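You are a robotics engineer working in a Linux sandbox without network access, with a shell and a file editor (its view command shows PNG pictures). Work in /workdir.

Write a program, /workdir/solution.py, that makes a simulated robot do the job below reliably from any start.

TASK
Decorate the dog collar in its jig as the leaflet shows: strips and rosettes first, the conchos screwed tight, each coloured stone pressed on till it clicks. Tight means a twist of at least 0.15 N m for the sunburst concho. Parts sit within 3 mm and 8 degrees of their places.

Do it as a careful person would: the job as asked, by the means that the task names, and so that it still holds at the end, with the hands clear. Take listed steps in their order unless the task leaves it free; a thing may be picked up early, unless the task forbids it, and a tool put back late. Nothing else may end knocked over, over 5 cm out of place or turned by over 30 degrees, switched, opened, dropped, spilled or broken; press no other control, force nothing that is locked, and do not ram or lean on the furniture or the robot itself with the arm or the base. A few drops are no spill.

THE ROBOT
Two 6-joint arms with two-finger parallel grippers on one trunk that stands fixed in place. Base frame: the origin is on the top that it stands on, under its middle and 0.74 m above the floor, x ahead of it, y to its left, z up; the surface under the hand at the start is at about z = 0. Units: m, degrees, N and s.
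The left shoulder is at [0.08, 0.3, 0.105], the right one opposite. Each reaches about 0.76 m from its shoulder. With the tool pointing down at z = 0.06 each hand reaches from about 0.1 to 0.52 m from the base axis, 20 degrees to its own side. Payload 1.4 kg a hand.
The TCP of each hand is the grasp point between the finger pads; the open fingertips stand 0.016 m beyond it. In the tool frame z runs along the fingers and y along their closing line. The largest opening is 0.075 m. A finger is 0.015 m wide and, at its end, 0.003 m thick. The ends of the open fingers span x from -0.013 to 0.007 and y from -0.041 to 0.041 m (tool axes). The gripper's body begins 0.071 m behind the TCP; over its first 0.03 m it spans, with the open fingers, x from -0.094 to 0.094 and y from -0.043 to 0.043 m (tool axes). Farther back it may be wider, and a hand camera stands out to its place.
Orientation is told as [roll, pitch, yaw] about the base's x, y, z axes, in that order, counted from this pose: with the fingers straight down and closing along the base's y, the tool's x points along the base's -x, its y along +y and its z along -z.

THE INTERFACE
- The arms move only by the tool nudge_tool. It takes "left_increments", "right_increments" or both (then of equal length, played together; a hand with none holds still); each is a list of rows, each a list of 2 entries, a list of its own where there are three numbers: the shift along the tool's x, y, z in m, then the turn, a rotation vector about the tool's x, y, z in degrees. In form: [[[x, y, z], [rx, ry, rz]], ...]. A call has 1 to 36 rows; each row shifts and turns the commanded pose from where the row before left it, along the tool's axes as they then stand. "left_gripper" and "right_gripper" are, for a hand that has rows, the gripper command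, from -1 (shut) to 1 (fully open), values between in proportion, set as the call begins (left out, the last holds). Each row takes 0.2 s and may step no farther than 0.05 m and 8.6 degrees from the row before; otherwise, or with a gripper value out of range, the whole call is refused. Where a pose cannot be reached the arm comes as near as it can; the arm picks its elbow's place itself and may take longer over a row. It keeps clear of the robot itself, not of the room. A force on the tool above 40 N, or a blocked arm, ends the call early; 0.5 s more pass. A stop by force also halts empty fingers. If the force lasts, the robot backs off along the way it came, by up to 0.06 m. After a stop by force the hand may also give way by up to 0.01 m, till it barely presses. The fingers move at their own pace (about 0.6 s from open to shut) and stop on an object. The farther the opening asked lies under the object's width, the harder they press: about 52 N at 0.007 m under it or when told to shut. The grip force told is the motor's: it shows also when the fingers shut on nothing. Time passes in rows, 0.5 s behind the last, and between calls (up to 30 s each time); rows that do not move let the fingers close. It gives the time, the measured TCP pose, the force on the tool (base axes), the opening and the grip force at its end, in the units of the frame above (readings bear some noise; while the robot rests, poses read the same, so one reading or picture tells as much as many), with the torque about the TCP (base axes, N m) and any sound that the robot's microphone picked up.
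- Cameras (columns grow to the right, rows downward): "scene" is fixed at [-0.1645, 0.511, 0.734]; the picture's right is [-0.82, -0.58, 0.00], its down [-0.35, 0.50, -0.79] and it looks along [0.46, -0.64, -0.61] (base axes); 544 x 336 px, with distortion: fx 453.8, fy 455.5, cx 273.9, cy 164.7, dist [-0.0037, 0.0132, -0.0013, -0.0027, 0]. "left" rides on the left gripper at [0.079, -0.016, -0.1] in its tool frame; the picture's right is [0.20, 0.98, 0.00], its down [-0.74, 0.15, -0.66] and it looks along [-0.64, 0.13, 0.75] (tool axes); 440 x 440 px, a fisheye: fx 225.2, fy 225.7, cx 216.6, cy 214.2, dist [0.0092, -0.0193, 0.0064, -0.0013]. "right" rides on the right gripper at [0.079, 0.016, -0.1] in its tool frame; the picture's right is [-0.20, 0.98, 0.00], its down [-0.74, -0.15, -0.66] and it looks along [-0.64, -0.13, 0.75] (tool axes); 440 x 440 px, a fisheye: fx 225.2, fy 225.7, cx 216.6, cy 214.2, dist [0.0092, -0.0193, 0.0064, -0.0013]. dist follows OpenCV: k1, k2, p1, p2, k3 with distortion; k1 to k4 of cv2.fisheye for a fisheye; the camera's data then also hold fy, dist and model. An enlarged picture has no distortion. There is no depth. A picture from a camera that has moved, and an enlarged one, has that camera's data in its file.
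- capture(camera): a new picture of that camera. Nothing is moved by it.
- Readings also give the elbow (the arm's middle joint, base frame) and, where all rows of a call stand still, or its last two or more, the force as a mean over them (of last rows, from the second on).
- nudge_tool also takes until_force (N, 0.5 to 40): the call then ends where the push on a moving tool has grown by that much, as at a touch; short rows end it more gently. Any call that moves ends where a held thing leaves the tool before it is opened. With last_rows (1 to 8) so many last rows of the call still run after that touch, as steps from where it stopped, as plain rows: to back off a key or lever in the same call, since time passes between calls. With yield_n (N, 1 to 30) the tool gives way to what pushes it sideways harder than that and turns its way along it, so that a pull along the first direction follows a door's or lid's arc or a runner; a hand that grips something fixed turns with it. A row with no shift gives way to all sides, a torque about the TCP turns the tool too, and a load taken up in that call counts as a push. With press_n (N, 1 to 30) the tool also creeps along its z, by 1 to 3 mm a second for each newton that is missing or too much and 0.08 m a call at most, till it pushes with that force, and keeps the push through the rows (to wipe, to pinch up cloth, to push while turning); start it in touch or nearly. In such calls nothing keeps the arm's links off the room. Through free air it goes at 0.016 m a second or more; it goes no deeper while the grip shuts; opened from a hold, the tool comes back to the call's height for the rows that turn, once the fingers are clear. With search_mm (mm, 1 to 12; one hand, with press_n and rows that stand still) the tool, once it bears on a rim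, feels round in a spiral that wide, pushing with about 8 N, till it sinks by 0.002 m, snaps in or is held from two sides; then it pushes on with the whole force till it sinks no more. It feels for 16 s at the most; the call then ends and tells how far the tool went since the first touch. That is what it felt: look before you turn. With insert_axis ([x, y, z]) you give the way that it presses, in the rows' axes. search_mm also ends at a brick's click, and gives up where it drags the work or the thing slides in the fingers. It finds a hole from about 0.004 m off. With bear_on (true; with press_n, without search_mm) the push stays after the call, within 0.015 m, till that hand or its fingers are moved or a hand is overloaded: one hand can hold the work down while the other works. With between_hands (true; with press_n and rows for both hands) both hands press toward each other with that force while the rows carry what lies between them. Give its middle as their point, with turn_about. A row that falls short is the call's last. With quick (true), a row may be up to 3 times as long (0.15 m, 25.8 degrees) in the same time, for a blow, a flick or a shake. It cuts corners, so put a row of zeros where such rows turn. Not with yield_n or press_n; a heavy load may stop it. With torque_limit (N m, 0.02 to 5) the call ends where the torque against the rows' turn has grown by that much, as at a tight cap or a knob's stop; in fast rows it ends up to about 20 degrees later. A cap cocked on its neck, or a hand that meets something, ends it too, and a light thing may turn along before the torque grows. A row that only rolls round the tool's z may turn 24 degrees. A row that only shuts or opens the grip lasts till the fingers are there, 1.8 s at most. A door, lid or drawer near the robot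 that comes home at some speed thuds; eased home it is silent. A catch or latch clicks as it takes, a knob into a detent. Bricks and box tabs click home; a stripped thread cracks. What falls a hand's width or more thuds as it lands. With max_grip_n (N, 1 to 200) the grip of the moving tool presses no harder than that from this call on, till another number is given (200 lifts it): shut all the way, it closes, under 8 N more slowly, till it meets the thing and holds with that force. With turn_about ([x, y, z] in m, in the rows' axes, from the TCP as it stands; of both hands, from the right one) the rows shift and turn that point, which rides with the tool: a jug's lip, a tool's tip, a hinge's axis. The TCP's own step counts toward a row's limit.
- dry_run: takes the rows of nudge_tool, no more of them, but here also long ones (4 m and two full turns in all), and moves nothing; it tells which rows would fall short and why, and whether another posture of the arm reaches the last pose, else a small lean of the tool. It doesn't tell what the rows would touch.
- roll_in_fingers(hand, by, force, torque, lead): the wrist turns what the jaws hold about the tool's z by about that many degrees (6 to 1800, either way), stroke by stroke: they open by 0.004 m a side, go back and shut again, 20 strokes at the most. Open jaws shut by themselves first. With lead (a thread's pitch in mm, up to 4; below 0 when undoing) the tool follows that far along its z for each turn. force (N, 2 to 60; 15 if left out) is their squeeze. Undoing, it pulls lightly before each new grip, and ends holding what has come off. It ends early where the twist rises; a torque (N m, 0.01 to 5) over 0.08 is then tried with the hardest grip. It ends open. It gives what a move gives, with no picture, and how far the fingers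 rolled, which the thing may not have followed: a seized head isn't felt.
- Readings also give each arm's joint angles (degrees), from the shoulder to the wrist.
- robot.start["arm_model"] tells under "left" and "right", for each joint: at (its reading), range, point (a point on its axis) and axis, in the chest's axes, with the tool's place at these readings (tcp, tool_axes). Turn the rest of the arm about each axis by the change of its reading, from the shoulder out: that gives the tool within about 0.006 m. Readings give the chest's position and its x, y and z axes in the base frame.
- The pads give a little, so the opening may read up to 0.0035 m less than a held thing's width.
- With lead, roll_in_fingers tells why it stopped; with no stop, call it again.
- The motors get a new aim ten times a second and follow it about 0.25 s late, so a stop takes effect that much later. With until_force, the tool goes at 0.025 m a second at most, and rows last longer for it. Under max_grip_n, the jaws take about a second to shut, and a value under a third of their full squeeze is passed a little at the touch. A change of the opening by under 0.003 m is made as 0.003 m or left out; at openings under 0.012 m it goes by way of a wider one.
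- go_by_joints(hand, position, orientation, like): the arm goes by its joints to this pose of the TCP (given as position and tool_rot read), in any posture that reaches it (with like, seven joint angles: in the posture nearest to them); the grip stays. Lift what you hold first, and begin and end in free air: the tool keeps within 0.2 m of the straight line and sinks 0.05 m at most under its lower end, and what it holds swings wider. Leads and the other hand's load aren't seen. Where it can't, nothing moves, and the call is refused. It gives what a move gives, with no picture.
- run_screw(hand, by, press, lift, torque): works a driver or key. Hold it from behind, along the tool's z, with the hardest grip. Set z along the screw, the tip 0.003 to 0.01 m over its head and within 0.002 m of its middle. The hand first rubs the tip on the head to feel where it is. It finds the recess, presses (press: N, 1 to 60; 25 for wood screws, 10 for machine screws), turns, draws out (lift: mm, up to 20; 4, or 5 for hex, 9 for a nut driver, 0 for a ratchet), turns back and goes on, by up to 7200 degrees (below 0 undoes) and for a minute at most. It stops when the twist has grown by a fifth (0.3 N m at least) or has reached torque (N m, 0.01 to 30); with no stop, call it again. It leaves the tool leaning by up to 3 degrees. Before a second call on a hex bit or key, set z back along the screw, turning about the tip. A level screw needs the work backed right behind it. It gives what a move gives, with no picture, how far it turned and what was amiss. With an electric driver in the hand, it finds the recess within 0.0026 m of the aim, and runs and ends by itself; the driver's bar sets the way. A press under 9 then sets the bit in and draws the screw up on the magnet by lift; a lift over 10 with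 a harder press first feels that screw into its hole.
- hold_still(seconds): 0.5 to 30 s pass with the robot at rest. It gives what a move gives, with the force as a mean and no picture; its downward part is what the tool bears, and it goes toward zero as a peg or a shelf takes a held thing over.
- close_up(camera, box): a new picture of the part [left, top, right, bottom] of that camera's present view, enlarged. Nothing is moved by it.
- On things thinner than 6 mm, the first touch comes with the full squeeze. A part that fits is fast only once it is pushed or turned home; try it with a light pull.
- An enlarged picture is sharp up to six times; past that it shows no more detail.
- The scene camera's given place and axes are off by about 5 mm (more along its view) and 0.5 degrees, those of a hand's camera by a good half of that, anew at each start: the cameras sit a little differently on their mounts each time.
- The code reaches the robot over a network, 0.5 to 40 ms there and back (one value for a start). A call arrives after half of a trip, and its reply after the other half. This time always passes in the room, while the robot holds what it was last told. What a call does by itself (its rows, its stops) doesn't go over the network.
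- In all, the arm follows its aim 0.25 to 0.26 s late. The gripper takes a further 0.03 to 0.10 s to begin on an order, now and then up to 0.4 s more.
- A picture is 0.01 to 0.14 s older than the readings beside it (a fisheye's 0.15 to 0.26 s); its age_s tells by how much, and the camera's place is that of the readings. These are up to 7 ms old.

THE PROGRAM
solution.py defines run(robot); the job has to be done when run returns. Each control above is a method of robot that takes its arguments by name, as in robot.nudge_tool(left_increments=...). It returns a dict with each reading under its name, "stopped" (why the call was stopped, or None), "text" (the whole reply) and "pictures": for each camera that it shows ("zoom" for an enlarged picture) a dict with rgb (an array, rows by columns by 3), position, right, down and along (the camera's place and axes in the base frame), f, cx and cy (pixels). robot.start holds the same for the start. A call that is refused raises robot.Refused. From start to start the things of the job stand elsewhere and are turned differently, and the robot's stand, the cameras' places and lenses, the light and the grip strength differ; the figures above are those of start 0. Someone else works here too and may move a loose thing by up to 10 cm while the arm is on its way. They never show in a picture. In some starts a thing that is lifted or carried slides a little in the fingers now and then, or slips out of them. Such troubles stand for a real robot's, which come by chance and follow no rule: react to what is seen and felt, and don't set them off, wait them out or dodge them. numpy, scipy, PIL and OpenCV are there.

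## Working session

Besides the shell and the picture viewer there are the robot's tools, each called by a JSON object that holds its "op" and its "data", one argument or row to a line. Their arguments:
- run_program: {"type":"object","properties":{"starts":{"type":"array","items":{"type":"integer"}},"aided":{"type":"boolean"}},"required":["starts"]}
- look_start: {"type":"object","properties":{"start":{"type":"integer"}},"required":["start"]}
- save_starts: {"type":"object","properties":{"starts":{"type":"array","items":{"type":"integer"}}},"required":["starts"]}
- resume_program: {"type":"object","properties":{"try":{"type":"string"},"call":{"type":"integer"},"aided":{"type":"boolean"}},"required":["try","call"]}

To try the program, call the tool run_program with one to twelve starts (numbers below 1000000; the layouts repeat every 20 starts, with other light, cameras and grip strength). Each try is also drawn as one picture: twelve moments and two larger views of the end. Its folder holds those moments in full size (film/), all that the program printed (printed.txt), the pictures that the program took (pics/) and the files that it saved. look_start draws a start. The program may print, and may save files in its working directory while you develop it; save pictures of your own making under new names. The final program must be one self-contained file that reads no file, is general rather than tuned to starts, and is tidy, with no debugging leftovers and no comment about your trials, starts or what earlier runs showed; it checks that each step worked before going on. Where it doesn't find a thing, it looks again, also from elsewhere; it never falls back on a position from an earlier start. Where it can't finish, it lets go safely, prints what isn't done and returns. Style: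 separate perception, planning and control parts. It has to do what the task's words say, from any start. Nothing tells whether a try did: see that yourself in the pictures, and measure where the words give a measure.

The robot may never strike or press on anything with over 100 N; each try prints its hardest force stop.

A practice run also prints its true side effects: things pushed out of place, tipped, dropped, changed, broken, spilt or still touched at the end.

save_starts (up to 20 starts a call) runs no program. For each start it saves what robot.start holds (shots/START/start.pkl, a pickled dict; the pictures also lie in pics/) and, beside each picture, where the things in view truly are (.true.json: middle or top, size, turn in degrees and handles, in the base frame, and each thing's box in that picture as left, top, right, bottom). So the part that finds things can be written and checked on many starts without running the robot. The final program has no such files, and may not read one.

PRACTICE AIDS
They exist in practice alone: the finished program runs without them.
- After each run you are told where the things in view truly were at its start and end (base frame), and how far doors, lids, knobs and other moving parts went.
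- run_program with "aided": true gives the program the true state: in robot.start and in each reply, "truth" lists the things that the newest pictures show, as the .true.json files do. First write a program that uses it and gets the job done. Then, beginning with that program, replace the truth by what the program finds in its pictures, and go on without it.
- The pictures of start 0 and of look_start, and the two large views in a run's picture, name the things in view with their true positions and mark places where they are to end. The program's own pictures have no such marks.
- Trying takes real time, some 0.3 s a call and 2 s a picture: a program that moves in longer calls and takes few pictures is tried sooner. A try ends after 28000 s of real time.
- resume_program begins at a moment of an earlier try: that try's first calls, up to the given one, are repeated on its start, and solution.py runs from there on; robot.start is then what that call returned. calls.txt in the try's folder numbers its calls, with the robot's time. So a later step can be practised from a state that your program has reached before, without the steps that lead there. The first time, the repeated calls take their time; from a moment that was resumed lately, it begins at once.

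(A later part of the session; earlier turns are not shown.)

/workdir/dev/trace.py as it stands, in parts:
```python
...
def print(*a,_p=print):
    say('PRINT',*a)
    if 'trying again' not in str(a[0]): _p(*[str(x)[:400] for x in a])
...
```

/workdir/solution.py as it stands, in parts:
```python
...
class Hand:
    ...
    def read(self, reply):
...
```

{"op": "run_program", "data": {
  "starts": [334,326,320,325,333,335,322,329,339,330]
}}

```text
start 334: the program ran to its end; ended at 2063 s after 825 calls; force stops 0; side effects: none; picture: runs/035_start334/film.png
truly, at the start (base frame, m): leather overlay strip middle [0.385, 0.115, 0.018], turned -90.0 degrees; leather overlay strip middle [0.349, -0.149, 0.01], turned -84.0 degrees; leather rosette middle [0.325, 0.025, 0.018], turned -90.0 degrees; leather rosette middle [0.325, -0.265, 0.018], turned -90.0 degrees; leather rosette middle [0.325, 0.145, 0.018], turned -90.0 degrees; sunburst concho middle [0.19, 0.256, 0.005], turned -98.0 degrees; sunburst concho middle [0.334, -0.318, 0.009], turned -118.0 degrees; sunburst concho middle [0.436, -0.208, 0.005], turned 48.0 degrees; stone stud middle [0.405, -0.389, 0.006], turned -86.0 degrees; stone stud middle [0.286, -0.185, 0.006], turned -161.0 degrees; stone stud middle [0.447, -0.117, 0.006], turned -177.0 degrees; stone stud middle [0.442, -0.013, 0.006], turned 130.0 degrees; stone stud middle [0.462, 0.08, 0.006], turned -101.0 degrees; stone stud middle [0.405, 0.193, 0.01], turned 123.0 degrees; knurled pommel nut middle [0.365, 0.355, 0.011], turned 90.0 degrees; leather handle ring middle [0.29, 0.375, 0.007], turned -90.0 degrees
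truly, at the end (base frame, m): leather overlay strip middle [0.24, 0.078, 0.015], turned -90.0 degrees; leather overlay strip middle [0.239, -0.178, 0.015], turned -90.0 degrees; leather rosette middle [0.239, -0.104, 0.015], turned -133.0 degrees; leather rosette middle [0.24, -0.05, 0.015], turned -90.0 degrees; leather rosette middle [0.24, 0.004, 0.015], turned -45.0 degrees; sunburst concho middle [0.239, 0.004, 0.022], turned -91.0 degrees; sunburst concho middle [0.239, -0.104, 0.022], turned -63.0 degrees; sunburst concho middle [0.239, -0.05, 0.022], turned -147.0 degrees; stone stud middle [0.239, 0.11, 0.023], turned -161.0 degrees; stone stud middle [0.239, 0.078, 0.023], turned -161.0 degrees; stone stud middle [0.239, 0.046, 0.023], turned -173.0 degrees; stone stud middle [0.239, -0.146, 0.023], turned 130.0 degrees; stone stud middle [0.239, -0.178, 0.023], turned -124.0 degrees; stone stud middle [0.239, -0.21, 0.023], turned 73.0 degrees; leather handle ring middle [0.22, 0.385, 0.007], turned -90.0 degrees; leather handle ring middle [0.29, 0.375, 0.007], turned -90.0 degrees
The collar is decorated.

start 326: the program ran to its end; ended at 2077 s after 820 calls; force stops 0; side effects: none; picture: runs/035_start326/film.png
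truly, at the start (base frame, m): leather overlay strip middle [0.375, 0.209, 0.018], turned -86.0 degrees; leather overlay strip middle [0.357, -0.07, 0.01], turned -99.0 degrees; leather rosette middle [0.325, 0.125, 0.018], turned -90.0 degrees; leather rosette middle [0.325, -0.165, 0.018], turned -90.0 degrees; leather rosette middle [0.325, 0.245, 0.018], turned -90.0 degrees; sunburst concho middle [0.431, 0.223, 0.005], turned -69.0 degrees; sunburst concho middle [0.292, -0.091, 0.01], turned 27.0 degrees; sunburst concho middle [0.359, -0.235, 0.005], turned -131.0 degrees; stone stud middle [0.433, -0.09, 0.006], turned 35.0 degrees; stone stud middle [0.395, 0.038, 0.014], turned -136.0 degrees; stone stud middle [0.284, 0.079, 0.006], turned -84.0 degrees; stone stud middle [0.408, -0.281, 0.006], turned -11.0 degrees; stone stud middle [0.376, 0.096, 0.014], turned -102.0 degrees; stone stud middle [0.452, -0.026, 0.006], turned 7.0 degrees; knurled pommel nut middle [0.365, 0.455, 0.011], turned 90.0 degrees; leather handle ring middle [0.29, 0.475, 0.007], turned -90.0 degrees
truly, at the end (base frame, m): leather overlay strip middle [0.239, 0.179, 0.015], turned -90.0 degrees; leather overlay strip middle [0.239, -0.078, 0.015], turned -90.0 degrees; leather rosette middle [0.239, 0.104, 0.015], turned -45.0 degrees; leather rosette middle [0.239, 0.05, 0.015], turned -90.0 degrees; leather rosette middle [0.239, -0.004, 0.015], turned -136.0 degrees; sunburst concho middle [0.239, 0.104, 0.022], turned -10.0 degrees; sunburst concho middle [0.239, -0.004, 0.022], turned 173.0 degrees; sunburst concho middle [0.239, 0.05, 0.022], turned 27.0 degrees; stone stud middle [0.239, -0.11, 0.023], turned 36.0 degrees; stone stud middle [0.239, -0.078,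 0.023], turned -135.0 degrees; stone stud middle [0.239, -0.046, 0.023], turned -98.0 degrees; stone stud middle [0.239, 0.146, 0.023], turned -40.0 degrees; stone stud middle [0.239, 0.178, 0.023], turned -100.0 degrees; stone stud middle [0.239, 0.21, 0.023], turned 5.0 degrees; leather handle ring middle [0.29, 0.475, 0.007], turned -90.0 degrees; knurled pommel nut middle [0.365, 0.455, 0.011], turned 90.0 degrees
The collar is decorated.

start 320: the program ran to its end; ended at 2097 s after 838 calls; force stops 0; side effects: none; picture: runs/035_start320/film.png
truly, at the start (base frame, m): leather overlay strip middle [0.34, 0.042, 0.018], turned -87.0 degrees; leather overlay strip middle [0.346, -0.282, 0.018], turned -90.0 degrees; leather rosette middle [0.275, -0.025, 0.018], turned -90.0 degrees; leather rosette middle [0.275, -0.315, 0.018], turned -90.0 degrees; leather rosette middle [0.275, 0.095, 0.018], turned -90.0 degrees; sunburst concho middle [0.257, 0.239, 0.005], turned 98.0 degrees; sunburst concho middle [0.235, -0.425, 0.005], turned -144.0 degrees; sunburst concho middle [0.255, -0.162, 0.013], turned 159.0 degrees; stone stud middle [0.309, -0.374, 0.006], turned -79.0 degrees; stone stud middle [0.384, -0.301, 0.006], turned -111.0 degrees; stone stud middle [0.285, -0.231, 0.014], turned -171.0 degrees; stone stud middle [0.398, -0.194, 0.006], turned -45.0 degrees; stone stud middle [0.39, -0.012, 0.006], turned 142.0 degrees; stone stud middle [0.315, 0.143, 0.01], turned 160.0 degrees; knurled pommel nut middle [0.315, 0.305, 0.011], turned 90.0 degrees; steel butt ring middle [0.32, 0.38, 0.005], turned -90.0 degrees
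truly, at the end (base frame, m): leather overlay strip middle [0.19, -0.229, 0.015], turned -90.0 degrees; leather overlay strip middle [0.19, 0.027, 0.015], turned -90.0 degrees; leather rosette middle [0.19, -0.155, 0.015], turned -90.0 degrees; leather rosette middle [0.19, -0.101, 0.015], turned -89.0 degrees; leather rosette middle [0.189, -0.047, 0.015], turned -112.0 degrees; sunburst concho middle [0.19, -0.154, 0.022], turned -60.0 degrees; sunburst concho middle [0.19, -0.1, 0.022], turned 16.0 degrees; sunburst concho middle [0.19, -0.046, 0.022], turned -32.0 degrees; stone stud middle [0.189, 0.06, 0.023], turned -80.0 degrees; stone stud middle [0.19, 0.028, 0.023], turned -109.0 degrees; stone stud middle [0.19, -0.004, 0.023], turned -170.0 degrees; stone stud middle [0.19, -0.196, 0.023], turned -45.0 degrees; stone stud middle [0.19, -0.228, 0.023], turned 138.0 degrees; stone stud middle [0.19, -0.26, 0.023], turned 102.0 degrees; leather handle ring middle [0.25, 0.395, 0.007], turned -90.0 degrees; leather handle ring middle [0.24, 0.325, 0.007], turned -90.0 degrees
The collar is decorated.

start 325: the program ran to its end; ended at 2219 s after 961 calls; force stops 0; side effects: none; picture: runs/035_start325/film.png
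truly, at the start (base frame, m): leather overlay strip middle [0.335, -0.035, 0.018], turned -90.0 degrees; leather overlay strip middle [0.325, -0.384, 0.018], turned -85.0 degrees; leather rosette middle [0.275, -0.125, 0.018], turned -90.0 degrees; leather rosette middle [0.275, -0.415, 0.018], turned -90.0 degrees; leather rosette middle [0.275, -0.005, 0.018], turned -90.0 degrees; sunburst concho middle [0.318, -0.18, 0.013], turned 116.0 degrees; sunburst concho middle [0.248, -0.473, 0.005], turned -84.0 degrees; sunburst concho middle [0.406, -0.281, 0.005], turned 155.0 degrees; stone stud middle [0.281, -0.233, 0.014], turned -134.0 degrees; stone stud middle [0.369, -0.206, 0.01], turned 28.0 degrees; stone stud middle [0.406, -0.215, 0.006], turned -4.0 degrees; stone stud middle [0.241, -0.245, 0.006], turned -144.0 degrees; stone stud middle [0.413, -0.113, 0.006], turned -177.0 degrees; stone stud middle [0.357, -0.485, 0.006], turned 59.0 degrees; steel butt ring middle [0.32, 0.28, 0.005], turned -90.0 degrees; knurled pommel nut middle [0.315, 0.205, 0.011], turned 90.0 degrees
truly, at the end (base frame, m): leather overlay strip middle [0.189, -0.073, 0.015], turned -90.0 degrees; leather overlay strip middle [0.19, -0.328, 0.015], turned -90.0 degrees; leather rosette middle [0.19, -0.147, 0.015], turned 23.0 degrees; leather rosette middle [0.189, -0.201, 0.015], turned 180.0 degrees; leather rosette middle [0.189, -0.255, 0.015], turned -89.0 degrees; sunburst concho middle [0.189, -0.146, 0.022], turned -60.0 degrees; sunburst concho middle [0.19, -0.254, 0.022], turned -166.0 degrees; sunburst concho middle [0.189, -0.2, 0.022], turned 85.0 degrees; stone stud middle [0.189, -0.04, 0.023], turned -119.0 degrees; stone stud middle [0.19, -0.328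, 0.023], turned 25.0 degrees; stone stud middle [0.189, -0.104, 0.023], turned 12.0 degrees; stone stud middle [0.19, -0.296, 0.023], turned 162.0 degrees; stone stud middle [0.189, -0.072, 0.023], turned -163.0 degrees; stone stud middle [0.19, -0.36, 0.023], turned 59.0 degrees; leather handle ring middle [0.25, 0.295, 0.007], turned -90.0 degrees; leather handle ring middle [0.24, 0.225, 0.007], turned -90.0 degrees
The collar is decorated.

start 333: the program ran to its end; ended at 1723 s after 735 calls; force stops 0; side effects: none; picture: runs/035_start333/film.png
truly, at the start (base frame, m): leather overlay strip middle [0.339, 0.157, 0.018], turned -93.0 degrees; leather overlay strip middle [0.339, -0.187, 0.018], turned -84.0 degrees; leather rosette middle [0.275, 0.075, 0.018], turned -90.0 degrees; leather rosette middle [0.275, -0.215, 0.018], turned -90.0 degrees; leather rosette middle [0.275, 0.195, 0.018], turned -90.0 degrees; sunburst concho middle [0.326, 0.304, 0.005], turned -75.0 degrees; sunburst concho middle [0.398, -0.156, 0.005], turned -14.0 degrees; sunburst concho middle [0.247, -0.044, 0.012], turned -47.0 degrees; stone stud middle [0.391, 0.166, 0.006], turned 57.0 degrees; stone stud middle [0.268, 0.289, 0.006], turned 144.0 degrees; stone stud middle [0.409, 0.042, 0.006], turned -10.0 degrees; stone stud middle [0.238, 0.143, 0.006], turned 21.0 degrees; stone stud middle [0.4, -0.27, 0.006], turned 126.0 degrees; stone stud middle [0.303, -0.092, 0.014], turned -70.0 degrees; knurled pommel nut middle [0.315, 0.405, 0.011], turned 90.0 degrees; steel butt ring middle [0.32, 0.48, 0.005], turned -90.0 degrees
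truly, at the end (base frame, m): leather overlay strip middle [0.19, 0.127, 0.015], turned -90.0 degrees; leather overlay strip middle [0.19, -0.129, 0.015], turned -90.0 degrees; leather rosette middle [0.189, 0.053, 0.015], turned -90.0 degrees; leather rosette middle [0.189, -0.001, 0.015], turned -90.0 degrees; leather rosette middle [0.189, -0.055, 0.015], turned -45.0 degrees; sunburst concho middle [0.19, 0.053, 0.022], turned -62.0 degrees; sunburst concho middle [0.19, -0.001, 0.022], turned 147.0 degrees; sunburst concho middle [0.19, -0.055, 0.022], turned 121.0 degrees; stone stud middle [0.189, 0.159, 0.023], turned 56.0 degrees; stone stud middle [0.189, 0.127, 0.023], turned 143.0 degrees; stone stud middle [0.19, -0.097, 0.023], turned -9.0 degrees; stone stud middle [0.19, 0.095, 0.023], turned 20.0 degrees; stone stud middle [0.19, -0.129, 0.023], turned 126.0 degrees; stone stud middle [0.19, -0.161, 0.023], turned -68.0 degrees; leather handle ring middle [0.24, 0.425, 0.007], turned -90.0 degrees; leather handle ring middle [0.17, 0.435, 0.007], turned -90.0 degrees
The collar is decorated.

start 335: the program ran to its end; ended at 1926 s after 777 calls; force stops 0; side effects: none; picture: runs/035_start335/film.png
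truly, at the start (base frame, m): leather overlay strip middle [0.375, 0.214, 0.018], turned -91.0 degrees; leather overlay strip middle [0.381, -0.129, 0.018], turned -90.0 degrees; leather rosette middle [0.325, 0.125, 0.018], turned -90.0 degrees; leather rosette middle [0.325, -0.165, 0.018], turned -90.0 degrees; leather rosette middle [0.325, 0.245, 0.018], turned -90.0 degrees; sunburst concho middle [0.28, 0.351, 0.005], turned 31.0 degrees; sunburst concho middle [0.314, -0.058, 0.013], turned -127.0 degrees; sunburst concho middle [0.163, -0.213, 0.005], turned 45.0 degrees; stone stud middle [0.404, -0.026, 0.014], turned -50.0 degrees; stone stud middle [0.461, -0.094, 0.006], turned 18.0 degrees; stone stud middle [0.369, -0.213, 0.01], turned -149.0 degrees; stone stud middle [0.459, -0.026, 0.006], turned -59.0 degrees; stone stud middle [0.465, 0.075, 0.006], turned 99.0 degrees; stone stud middle [0.458, -0.188, 0.006], turned 5.0 degrees; knurled pommel nut middle [0.365, 0.455, 0.011], turned 90.0 degrees; leather handle ring middle [0.29, 0.475, 0.007], turned -90.0 degrees
truly, at the end (base frame, m): leather overlay strip middle [0.239, 0.177, 0.015], turned -90.0 degrees; leather overlay strip middle [0.239, -0.079, 0.015], turned -90.0 degrees; leather rosette middle [0.239, -0.005, 0.015], turned -112.0 degrees; leather rosette middle [0.24, 0.049, 0.015], turned -90.0 degrees; leather rosette middle [0.239, 0.102, 0.015], turned -90.0 degrees; sunburst concho middle [0.239, 0.103, 0.022], turned 132.0 degrees; sunburst concho middle [0.239, -0.005, 0.022], turned -38.0 degrees; sunburst concho middle [0.239, 0.049, 0.022], turned -137.0 degrees; stone stud middle [0.239, 0.209, 0.023], turned -46.0 degrees; stone stud middle [0.239, -0.079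, 0.023], turned 33.0 degrees; stone stud middle [0.239, 0.145, 0.023], turned 28.0 degrees; stone stud middle [0.239, -0.047, 0.023], turned -44.0 degrees; stone stud middle [0.239, 0.177, 0.023], turned 98.0 degrees; stone stud middle [0.239, -0.111, 0.023], turned 4.0 degrees; leather handle ring middle [0.22, 0.485, 0.007], turned -90.0 degrees; dog collar middle [0.239, 0.037, 0.015], turned -90.0 degrees
The collar is decorated.

start 322: the program ran to its end; ended at 2001 s after 859 calls; force stops 0; side effects: none; picture: runs/035_start322/film.png
truly, at the start (base frame, m): leather overlay strip middle [0.383, 0.051, 0.014], turned -82.0 degrees; leather overlay strip middle [0.379, -0.234, 0.018], turned -83.0 degrees; leather rosette middle [0.325, 0.025, 0.018], turned -90.0 degrees; leather rosette middle [0.325, -0.265, 0.018], turned -90.0 degrees; leather rosette middle [0.325, 0.145, 0.018], turned -90.0 degrees; sunburst concho middle [0.333, 0.258, 0.005], turned -148.0 degrees; sunburst concho middle [0.341, -0.075, 0.013], turned -30.0 degrees; sunburst concho middle [0.336, -0.14, 0.013], turned -87.0 degrees; stone stud middle [0.289, -0.219, 0.006], turned 2.0 degrees; stone stud middle [0.36, -0.031, 0.014], turned -167.0 degrees; stone stud middle [0.453, 0.016, 0.006], turned -134.0 degrees; stone stud middle [0.46, 0.156, 0.006], turned 47.0 degrees; stone stud middle [0.445, -0.225, 0.006], turned -60.0 degrees; stone stud middle [0.344, -0.339, 0.006], turned 151.0 degrees; knurled pommel nut middle [0.365, 0.355, 0.011], turned 90.0 degrees; leather handle ring middle [0.29, 0.375, 0.007], turned -90.0 degrees
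truly, at the end (base frame, m): leather overlay strip middle [0.24, 0.077, 0.015], turned -90.0 degrees; leather overlay strip middle [0.239, -0.179, 0.015], turned -90.0 degrees; leather rosette middle [0.239, -0.104, 0.015], turned -45.0 degrees; leather rosette middle [0.239, -0.051, 0.015], turned -91.0 degrees; leather rosette middle [0.24, 0.004, 0.015], turned -45.0 degrees; sunburst concho middle [0.24, -0.105, 0.022], turned 107.0 degrees; sunburst concho middle [0.239, 0.003, 0.022], turned 114.0 degrees; sunburst concho middle [0.239, -0.051, 0.022], turned -2.0 degrees; stone stud middle [0.24, -0.211, 0.023], turned 2.0 degrees; stone stud middle [0.239, 0.077, 0.023], turned -166.0 degrees; stone stud middle [0.24, -0.147, 0.023], turned -134.0 degrees; stone stud middle [0.239, 0.045, 0.023], turned 47.0 degrees; stone stud middle [0.24, -0.179, 0.023], turned -60.0 degrees; stone stud middle [0.239, 0.109, 0.023], turned 151.0 degrees; leather handle ring middle [0.22, 0.385, 0.007], turned -90.0 degrees; leather handle ring middle [0.29, 0.375, 0.007], turned -90.0 degrees
The collar is decorated.

start 329: the program ran to its end; ended at 1733 s after 735 calls; force stops 0; side effects: none; picture: runs/035_start329/film.png
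truly, at the start (base frame, m): leather overlay strip middle [0.384, -0.008, 0.017], turned -87.0 degrees; leather overlay strip middle [0.386, -0.281, 0.015], turned -92.0 degrees; leather rosette middle [0.325, -0.075, 0.018], turned -90.0 degrees; leather rosette middle [0.325, -0.365, 0.018], turned -90.0 degrees; leather rosette middle [0.325, 0.045, 0.018], turned -90.0 degrees; sunburst concho middle [0.404, -0.099, 0.013], turned -105.0 degrees; sunburst concho middle [0.452, -0.209, 0.005], turned 85.0 degrees; sunburst concho middle [0.303, -0.167, 0.013], turned -136.0 degrees; stone stud middle [0.174, -0.145, 0.006], turned -178.0 degrees; stone stud middle [0.347, -0.252, 0.014], turned -11.0 degrees; stone stud middle [0.446, -0.296, 0.006], turned -23.0 degrees; stone stud middle [0.193, -0.448, 0.006], turned -27.0 degrees; stone stud middle [0.429, -0.441, 0.006], turned -71.0 degrees; stone stud middle [0.368, -0.145, 0.014], turned -163.0 degrees; knurled pommel nut middle [0.365, 0.255, 0.011], turned 90.0 degrees; steel butt ring middle [0.37, 0.33, 0.005], turned -90.0 degrees
truly, at the end (base frame, m): leather overlay strip middle [0.239, -0.28, 0.015], turned -91.0 degrees; leather overlay strip middle [0.24, -0.023, 0.015], turned -90.0 degrees; leather rosette middle [0.239, -0.097, 0.015], turned -91.0 degrees; leather rosette middle [0.239, -0.151, 0.015], turned -109.0 degrees; leather rosette middle [0.239, -0.206, 0.015], turned -88.0 degrees; sunburst concho middle [0.239, -0.151, 0.022], turned -31.0 degrees; sunburst concho middle [0.239, -0.205, 0.022], turned 154.0 degrees; sunburst concho middle [0.239, -0.097, 0.022], turned 30.0 degrees; stone stud middle [0.239, 0.009, 0.023], turned -178.0 degrees; stone stud middle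 [0.239, -0.023, 0.023], turned -11.0 degrees; stone stud middle [0.239, -0.247, 0.023], turned -30.0 degrees; stone stud middle [0.239, -0.055, 0.023], turned -27.0 degrees; stone stud middle [0.239, -0.279, 0.023], turned -70.0 degrees; stone stud middle [0.239, -0.311, 0.023], turned -164.0 degrees; leather handle ring middle [0.22, 0.285, 0.007], turned -90.0 degrees; leather handle ring middle [0.3, 0.345, 0.007], turned -90.0 degrees
The collar is decorated.

start 339: the program ran to its end; ended at 2106 s after 829 calls; force stops 0; side effects: none; picture: runs/035_start339/film.png
truly, at the start (base frame, m): leather overlay strip middle [0.385, 0.015, 0.018], turned -90.0 degrees; leather overlay strip middle [0.375, -0.28, 0.015], turned -94.0 degrees; leather rosette middle [0.325, -0.075, 0.018], turned -90.0 degrees; leather rosette middle [0.325, -0.365, 0.018], turned -90.0 degrees; leather rosette middle [0.325, 0.045, 0.018], turned -90.0 degrees; sunburst concho middle [0.296, 0.159, 0.005], turned 105.0 degrees; sunburst concho middle [0.457, -0.33, 0.005], turned 109.0 degrees; sunburst concho middle [0.301, -0.187, 0.013], turned -120.0 degrees; stone stud middle [0.494, -0.407, 0.006], turned 44.0 degrees; stone stud middle [0.431, -0.126, 0.006], turned 59.0 degrees; stone stud middle [0.328, -0.446, 0.006], turned 23.0 degrees; stone stud middle [0.466, -0.176, 0.006], turned -98.0 degrees; stone stud middle [0.409, 0.109, 0.006], turned 106.0 degrees; stone stud middle [0.46, -0.074, 0.006], turned -168.0 degrees; knurled pommel nut middle [0.365, 0.255, 0.011], turned 90.0 degrees; steel butt ring middle [0.37, 0.33, 0.005], turned -90.0 degrees
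truly, at the end (base frame, m): leather overlay strip middle [0.24, -0.278, 0.015], turned -90.0 degrees; leather overlay strip middle [0.24, -0.023, 0.015], turned -90.0 degrees; leather rosette middle [0.24, -0.096, 0.015], turned -135.0 degrees; leather rosette middle [0.24, -0.15, 0.015], turned -90.0 degrees; leather rosette middle [0.24, -0.204, 0.015], turned -90.0 degrees; sunburst concho middle [0.24, -0.204, 0.022], turned -124.0 degrees; sunburst concho middle [0.24, -0.15, 0.022], turned 179.0 degrees; sunburst concho middle [0.24, -0.096, 0.022], turned 2.0 degrees; stone stud middle [0.24, -0.31, 0.023], turned 45.0 degrees; stone stud middle [0.24, -0.278, 0.023], turned 58.0 degrees; stone stud middle [0.24, -0.054, 0.023], turned 22.0 degrees; stone stud middle [0.24, -0.246, 0.023], turned -100.0 degrees; stone stud middle [0.24, -0.022, 0.023], turned 106.0 degrees; stone stud middle [0.24, 0.01, 0.023], turned -167.0 degrees; tapered brass ferrule middle [0.225, 0.355, 0.008], turned -90.0 degrees; leather handle ring middle [0.22, 0.285, 0.007], turned -90.0 degrees
the silver concho -54 mm from the middle: the concho doesn't lie as it seemed to; trying again
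The collar is decorated.

start 330: the program ran to its end; ended at 2320 s after 871 calls; force stops 0; side effects: none; picture: runs/035_start330/film.png
truly, at the start (base frame, m): leather overlay strip middle [0.336, 0.057, 0.018], turned -86.0 degrees; leather overlay strip middle [0.328, -0.201, 0.01], turned -91.0 degrees; leather rosette middle [0.275, -0.025, 0.018], turned -90.0 degrees; leather rosette middle [0.275, -0.315, 0.018], turned -90.0 degrees; leather rosette middle [0.275, 0.095, 0.018], turned -90.0 degrees; sunburst concho middle [0.261, -0.099, 0.013], turned 128.0 degrees; sunburst concho middle [0.276, -0.23, 0.013], turned -105.0 degrees; stone stud middle [0.377, 0.046, 0.006], turned 93.0 degrees; stone stud middle [0.301, 0.205, 0.006], turned -89.0 degrees; stone stud middle [0.124, -0.036, 0.006], turned -65.0 degrees; stone stud middle [0.408, -0.116, 0.006], turned -77.0 degrees; stone stud middle [0.412, -0.308, 0.006], turned -39.0 degrees; stone stud middle [0.397, -0.031, 0.006], turned 61.0 degrees; knurled pommel nut middle [0.315, 0.305, 0.011], turned 90.0 degrees; steel butt ring middle [0.32, 0.38, 0.005], turned -90.0 degrees; leather handle ring middle [0.24, 0.325, 0.007], turned -90.0 degrees
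truly, at the end (base frame, m): leather overlay strip middle [0.19, 0.027, 0.015], turned -90.0 degrees; leather overlay strip middle [0.19, -0.229, 0.015], turned -90.0 degrees; leather rosette middle [0.19, -0.155, 0.015], turned -135.0 degrees; leather rosette middle [0.189, -0.101, 0.015], turned -90.0 degrees; leather rosette middle [0.19, -0.047, 0.015], turned -45.0 degrees; sunburst concho middle [0.19, -0.047, 0.022], turned -30.0 degrees; sunburst concho middle [0.19, -0.101, 0.022], turned 5.0 degrees; sunburst concho middle [0.19, -0.155, 0.022], turned 179.0 degrees; stone stud middle [0.19, 0.059, 0.023], turned 93.0 degrees; stone stud middle [0.19, 0.027, 0.023], turned -89.0 degrees; stone stud middle [0.19, -0.005, 0.023], turned -64.0 degrees; stone stud middle [0.19, -0.197, 0.023], turned -63.0 degrees; stone stud middle [0.19, -0.229, 0.023], turned -42.0 degrees; stone stud middle [0.19, -0.261, 0.023], turned 75.0 degrees; leather handle ring middle [0.24, 0.325, 0.007], turned -90.0 degrees; steel butt ring middle [0.32, 0.38, 0.005], turned -90.0 degrees
the black strip -128 mm from the middle: the right hand was stopped: stopped in row 7 (right hand): the held thing left the tool; the commanded pose is now the measured one; trying again
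the black strip -128 mm from the middle: it found no way there; nothing moved; trying again
the black strip -128 mm from the middle: the fingers missed the strip; trying again
the black strip -128 mm from the middle: the strip is no longer under the hand; trying again
The collar is decorated.
```

```bash
cd /workdir; cmp solution.py dev/old/solution_035.py && echo same; ls runs/035_start330 runs/035_start330/film; cat runs/035_start330/printed.txt; grep -c . runs/035_start330/calls.txt; grep -ihE "thud|crack|pop" runs/035_start*/calls.txt | cut -c1-160 | head
```

```text
same
runs/035_start330:
calls.txt
film
film.png
pics
printed.txt
solution.py

runs/035_start330/film:
00_0s.png
01_37s.png
02_95s.png
03_145s.png
04_280s.png
05_559s.png
06_778s.png
07_1203s.png
08_1412s.png
09_1649s.png
10_2035s.png
11_2320s.png
the black strip -128 mm from the middle: the right hand was stopped: stopped in row 7 (right hand): the held thing left the tool; the commanded pose is now the measured one; trying again
the black strip -128 mm from the middle: it found no way there; nothing moved; trying again
the black strip -128 mm from the middle: the fingers missed the strip; trying again
the black strip -128 mm from the middle: the strip is no longer under the hand; trying again
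The collar is decorated.
870
```

View /workdir/runs/035_start330/film.png

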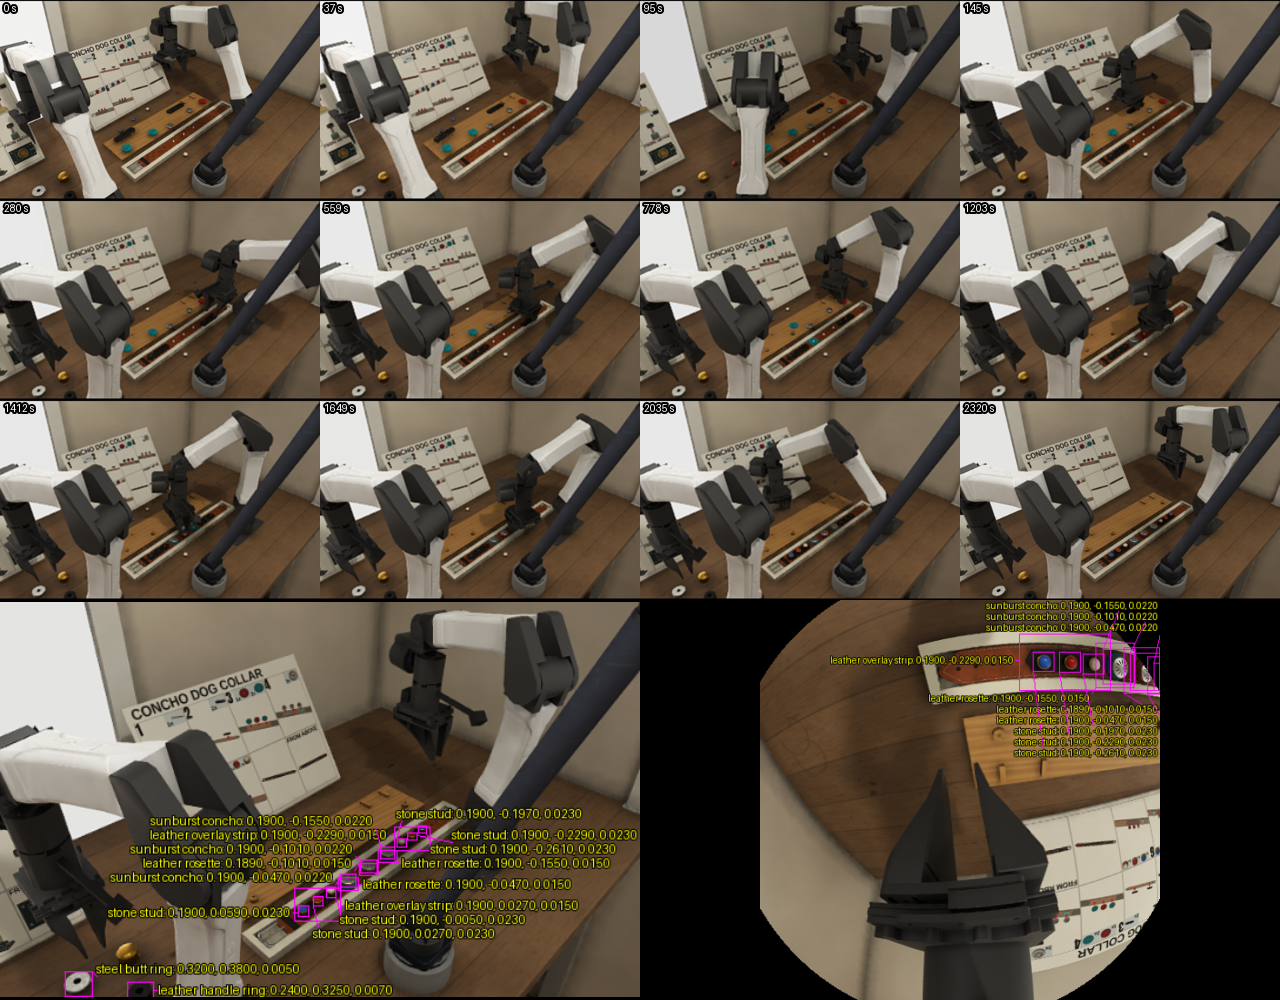

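```bash
cd /workdir; grep -n "class Rosette" -A32 src/b_shapes.py; head -c 900 runs/035_start330/calls.txt; echo; sed -n 400,404p runs/035_start330/calls.txt | cut -c1-400; ls runs/035_start330/pics | tail -8; ls runs/035_start330/pics | wc -l; python3 -c "
import cv2;print(cv2.imread('runs/035_start330/film/11_2320s.png').shape)"
```

```text
369:class Rosette:
370-    """A leather disc with sixteen scallops."""
371-
372-    name = "rosette"
373-    RADIUS, SCALLOP, HEIGHT, HOLE = 18.27 * MM, 1.55 * MM, 3 * MM, 2.95 * MM
374-    WAIST, SPAN, PLAY, YAW, period = 1.5 * MM, RADIUS, 0.5 * MM, np.pi / 16, np.pi / 8
375-
376-    def __init__(self, colour):
377-        self.colour = colour
378-        self.solid = Hull(np.vstack([circle(self.RADIUS, z, 16) for z in (0, self.HEIGHT)]))
379-        angles = (np.arange(16)[:, None] + np.linspace(-0.34, 0.34, 5)).ravel() * self.period
380-        points, ahead = self.border(angles), self.border(angles + 1e-4)
381-        along = unit(ahead - points)
382-        self.bottom = Edges(points, along, np.cross(along, UP), TINTS[colour])
383-        self.top = self.bottom.moved(pose(self.HEIGHT * UP))
384-
385-    def border(self, angles):
386-        radii = self.RADIUS - self.SCALLOP * (1 - np.abs(np.cos(8 * angles)))
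387-        return np.c_[radii * np.cos(angles), radii * np.sin(angles), 0 * angles]
388-
389-    def edges(self, eye, up):
390-        face = self.HEIGHT * (eye[2] > 0)
391-        hole = Edges.ring(self.HOLE, face, TINTS[self.colour], 16, inward=True)
392-        edges = prism_outline(self.top, self.bottom, eye)
393-        clear = np.abs((unit(eye * [1, 1, 0]) * unit(edges.points * [1, 1, 0])).sum(1)) > 0.35
394-        return edges[clear | (np.abs(edges.points[:, 2] - face) < 1e-6)] + hole
395-
396-
397-class Strip:
398-    """A black leather strip along y with pointed ends and three holes."""
399-
400-    name = "strip"
401-    RADIUS, SIDE, POINT, HEIGHT = 12.86 * MM, 40.8 * MM, 49.15 * MM, 3 * MM
1 1.6 s go_by_joints
2 4.1 s nudge_tool
3 4.1 s capture
4 5.4 s close_up
5 5.5 s close_up
6 6.8 s close_up
7 7.1 s close_up
8 7.2 s close_up
9 7.4 s close_up
10 7.5 s close_up
11 15.8 s nudge_tool
12 15.8 s capture
13 16.7 s close_up
14 16.8 s close_up
15 18.2 s close_up
16 18.3 s close_up
17 20.8 s nudge_tool
18 20.9 s capture
19 21.0 s close_up
20 21.0 s close_up
21 22.2 s close_up
22 22.4 s close_up
23 24.4 s nudge_tool
24 24.5 s capture
25 24.6 s close_up
26 24.7 s close_up
27 26.1 s close_up
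28 26.5 s close_up
29 26.6 s close_up
30 26.7 s close_up
31 26.9 s close_up
32 29.6 s nudge_tool
33 29.7 s capture
34 29.8 s close_up
35 29.9 s close_up
36 31.2 s close_up
37 33.3 s nudge_tool
38 33.3 s capture
39 33.4 s close_up
40 33.5 s close_up
41 36.9 s nudge_tool
42 36.9 s capture
43 37.0 s close_up
44 37.0 s close_up
45 38.2 s close_up
46 43.8 s capture
47 44.8 s go_by_joints
48 46.5 s nu
400 1106.5 s nudge_tool
401 1107.4 s nudge_tool
402 1109.2 s nudge_tool
403 1116.8 s nudge_tool
404 1116.8 s capture
922_right.json
922_right.png
923_zoom.json
923_zoom.png
929_right.json
929_right.png
930_zoom.json
930_zoom.png
616
(400, 640, 3)
```

```bash
cd /workdir; cat > /tmp/m.py <<'E'
import cv2,glob,numpy as np
ims=[]
for d in sorted(glob.glob('runs/035_start*')):
    f=sorted(glob.glob(d+'/film/*.png'))[-1]; im=cv2.imread(f)
    c=im[150:390,170:530]; c=(255*(c/255)**0.7).astype(np.uint8); c=cv2.resize(c,None,fx=1.45,fy=1.45,interpolation=cv2.INTER_CUBIC)
    cv2.putText(c,d[-3:],(4,18),0,0.6,(0,255,255),2); ims.append(c)
ims+=[np.zeros_like(ims[0])]*2
cv2.imwrite('pics/final_035.png',np.vstack([np.hstack(ims[i:i+3]) for i in range(0,12,3)]))
E
python3 /tmp/m.py; cat runs/035_start330/pics/930_zoom.json | head -c 600; echo; grep -h "stroke" runs/033_start21[0259]/verbose.txt | awk '{print}' | grep -E "[3-9][0-9]\]" | cut -c1-120 | head -14
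```

```text
{"position": [0.161, -0.337, 0.1503], "right": [-0.9684, 0.2495, -0.0051], "down": [0.1758, 0.6967, 0.6955], "along": [0.1771, 0.6726, -0.7185], "f": 937.9, "cx": 220.6, "cy": 390.4, "age_s": 0.196}
318   stroke h=17.5 225 [0, 5, 5, 7, 4, 1, 19, 18, 20, 28, 29, 39] 0.0252
442   stroke h=17.3 240 [-3, 22, 31, 33] 0.0255
557   stroke h=17.2 240 [-4, 15, 25, 29, 34] 0.0255
331   stroke h=17.4 225 [-3, 6, 1, 6, 4, 5, 13, 17, 20, 21, 28, 36] 0.0252
447   stroke h=17.4 225 [-3, 5, 5, 6, 5, 7, 17, 19, 22, 26, 32, 39] 0.0255
560   stroke h=17.4 225 [0, 1, 4, 5, 4, 10, 19, 22, 30, 37] 0.0252
318   stroke h=17.1 240 [-5, 19, 19, 20, 35] 0.0252
435   stroke h=17.3 240 [-1, 3, 9, 23, 29, 34] 0.0253
551   stroke h=17.2 240 [2, 11, 22, 27, 37] 0.0253
311   stroke h=17.4 225 [-4, 5, 1, 4, 9, 6, 10, 19, 19, 23, 24, 35] 0.0252
428   stroke h=17.2 225 [-2, -1, 4, 3, 9, 11, 17, 18, 22, 27, 30, 40] 0.0252
545   stroke h=17.1 240 [-1, 11, 22, 28, 34] 0.0252
```

View /workdir/pics/final_035.png

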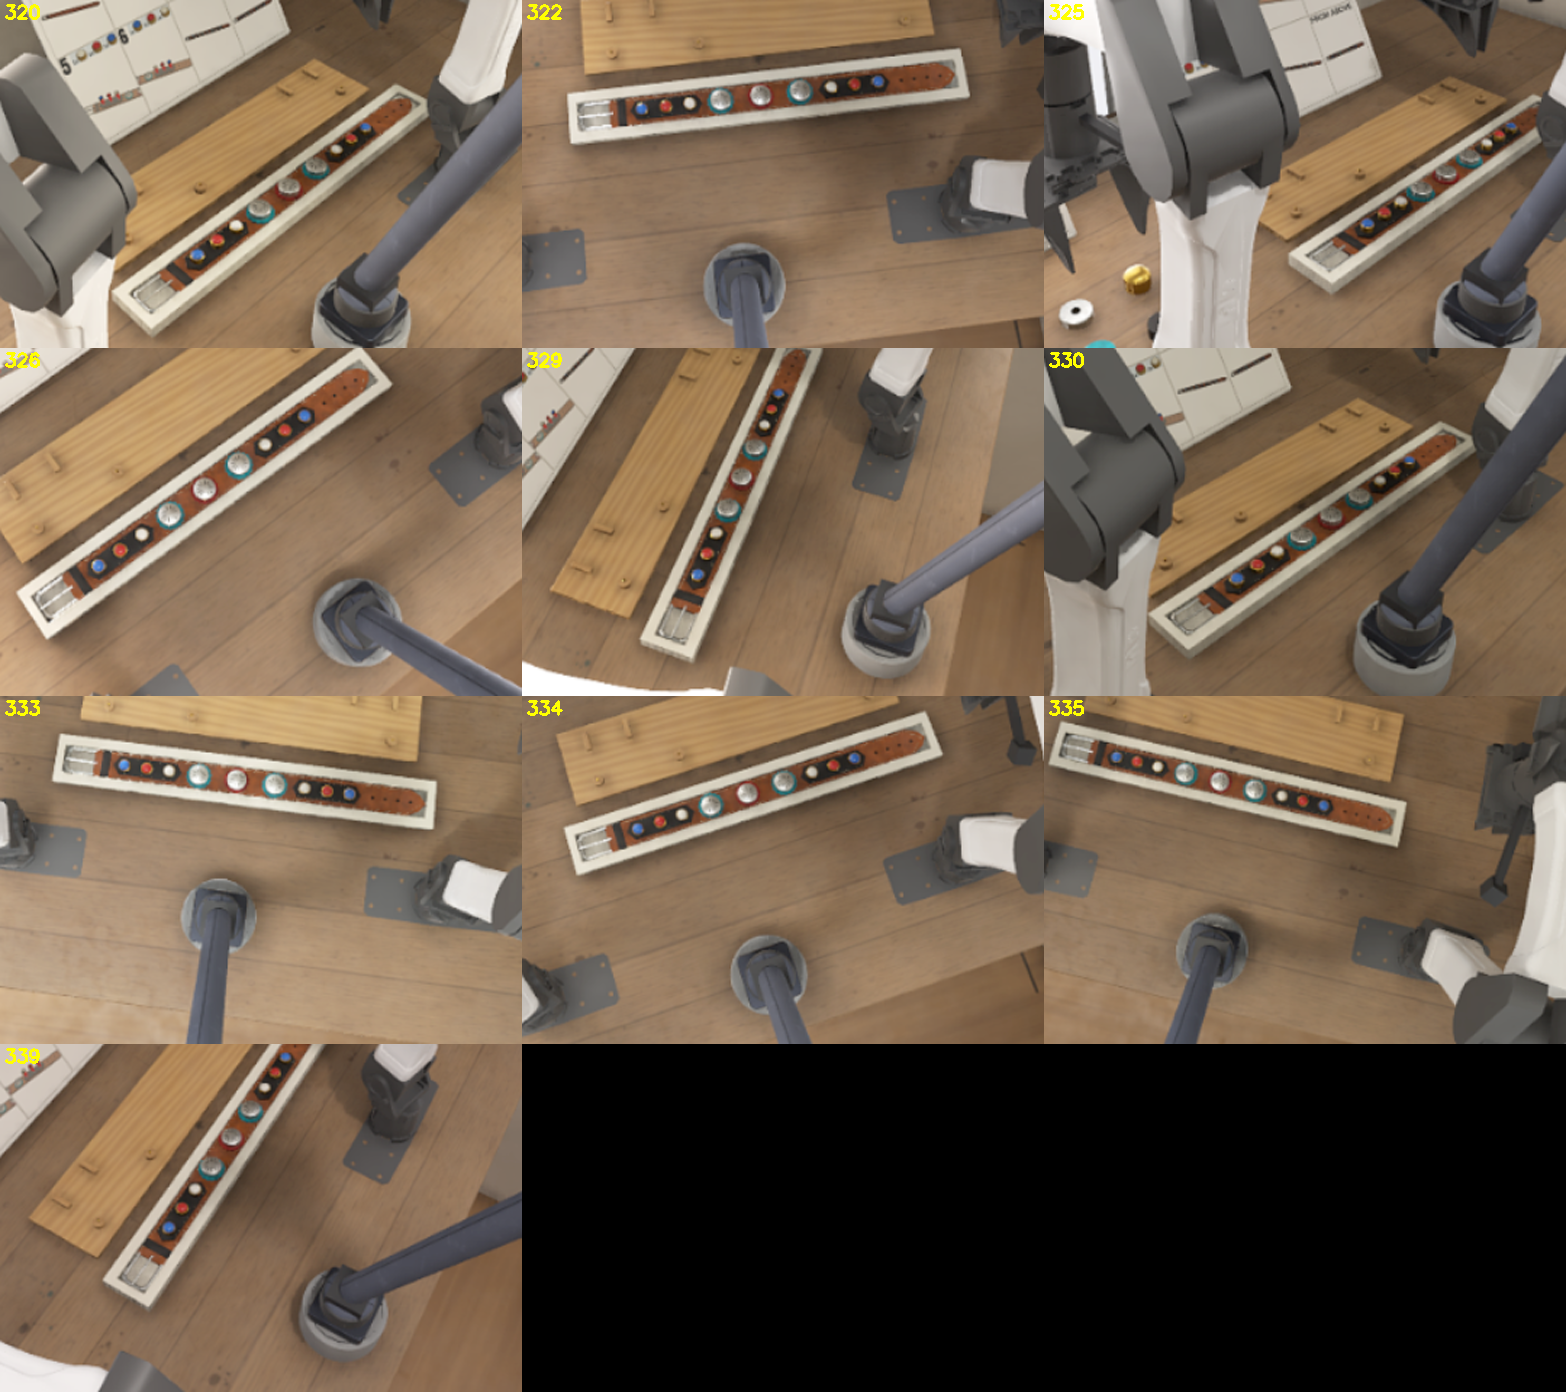

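```bash
cd /workdir; python3 - <<'E'
import ast,re,collections
src=open('solution.py').read(); t=ast.parse(src)
used=collections.Counter()
for n in ast.walk(t):
    if isinstance(n,ast.Name) and isinstance(n.ctx,ast.Load): used[n.id]+=1
    if isinstance(n,ast.Attribute) and isinstance(n.ctx,ast.Load): used[n.attr]+=1
defs=set()
for n in ast.walk(t):
    if isinstance(n,(ast.FunctionDef,ast.ClassDef)): defs.add(n.name)
    if isinstance(n,ast.Name) and isinstance(n.ctx,ast.Store): defs.add(n.id)
    if isinstance(n,ast.Attribute) and isinstance(n.ctx,ast.Store): defs.add(n.attr)
    if isinstance(n,ast.alias): defs.add(n.asname or n.name)
print('unused:',sorted(d for d in defs if not used[d] and not d.startswith('_')))
for f in ast.walk(t):
    if isinstance(f,ast.FunctionDef):
        names={n.id for n in ast.walk(f) if isinstance(n,ast.Name)}
        u=[a.arg for a in f.args.args if a.arg not in names and a.arg not in('self','cls','_')]
        if u: print('unused arg',f.name,u)
print(len(src.splitlines()),'lines')
E
grep -nE "open\(|pickle|truth|imwrite|sleep|TODO|debug|trial|start [0-9]|earlier run" solution.py; grep -n "print(" solution.py; grep -nE "^\s*#" solution.py | grep -v -E "=====|-----" | cut -c1-130
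```

```text
unused: []
unused arg edges ['up']
unused arg edges ['up']
unused arg edges ['up']
2659 lines
1016:        trial = Look(look.pictures, camera, look.blockers)
1017:        fit = fit_edges([trial], edges_from, pivot, 4 * covariance, np.array(reaches) * MM)
1018:        trial.camera = inverse(fit.motion) @ camera
1019:        return fit, trial
1026:            _, trial = attempt(inverse(start) @ look.camera, (10, 7, 4, 2, 1))
1027:            slide = slide_bench(trial, max(doubt, 4 * MM))
1028:            tries.append(attempt(inverse(slide) @ trial.camera, (4, 2, 1, 0.5, 0.3)))
1029:    fit, trial = max(tries, key=lambda tried: tried[0].matched)
1031:    surprise = np.linalg.norm(twist_of(trial.camera @ inverse(look.camera), pivot)[:3])
1034:    look.camera = trial.camera
2636:                print(f"{seat}: {trouble}; trying again")
2655:        print(f"Giving up: {reason}.")
2659:    print("Not done: " + "; ".join(map(str, undone)) if undone else "The collar is decorated.")
20:# Geometry
227:# The shapes of the things
230:# Weights of red, green and blue whose sum falls where one leaves a thing of that colour.
242:# The colours of the things in a usual light.
542:    # Radius and height along its section, from the middle of its back to the dome.
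695:# Perception
863:# Finding the bench, and the cameras on it
1030:    # The less the finding was foreseen, the better the picture has to bear it out.
1047:# Finding the parts
1099:    # For each kind of part: its colours, half the width and length of the patch that they
1100:    # fill, and the least score of such a patch.
1486:            # Away from the bench's edges the camera's height is less sure.
1540:# Planning
1612:    # A part is seated at no more tilt in the fingers; a straighter elbow holds the tool badly.
1615:    # The leaflets lean back behind the board; nothing of them stands before this plane.
1617:    # How far the fingertips reach past the middle of a part's wall, the best first.
1625:    # ---- what a pose costs
1701:    # ---- grasps
1836:    # ---- places
1938:    # ---- routes and views
1996:# Control
2013:    # The angle by which friction holds each joint off its aim, and each joint's stiffness.
2029:    # ---- readings
2070:    # ---- moves
2087:                # The robot rounds the rows; each makes up for what the one before has lost.
2191:    # ---- pictures
2222:            # An earlier look may have misled the model; a new one needs much of the bench in view.
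2245:    # Where, in millimetres along the tool's x and y, a hole tries for its pin in turn.
2247:    # The twist, as it reads with the wrist's friction, that tells of a concho's bearing on
2248:    # its rosette, and the twist that it is tightened to.
2282:    # ---- moving and looking
2337:    # ---- taking a part and putting it down
2378:        # The pads draw the part in a little; fingers that stayed short stand on its floor.
2425:    # ---- setting a part on its seat
2555:    # ---- the whole
2654:        # Whatever has ended the work, the hands still have to let go and get clear.
```

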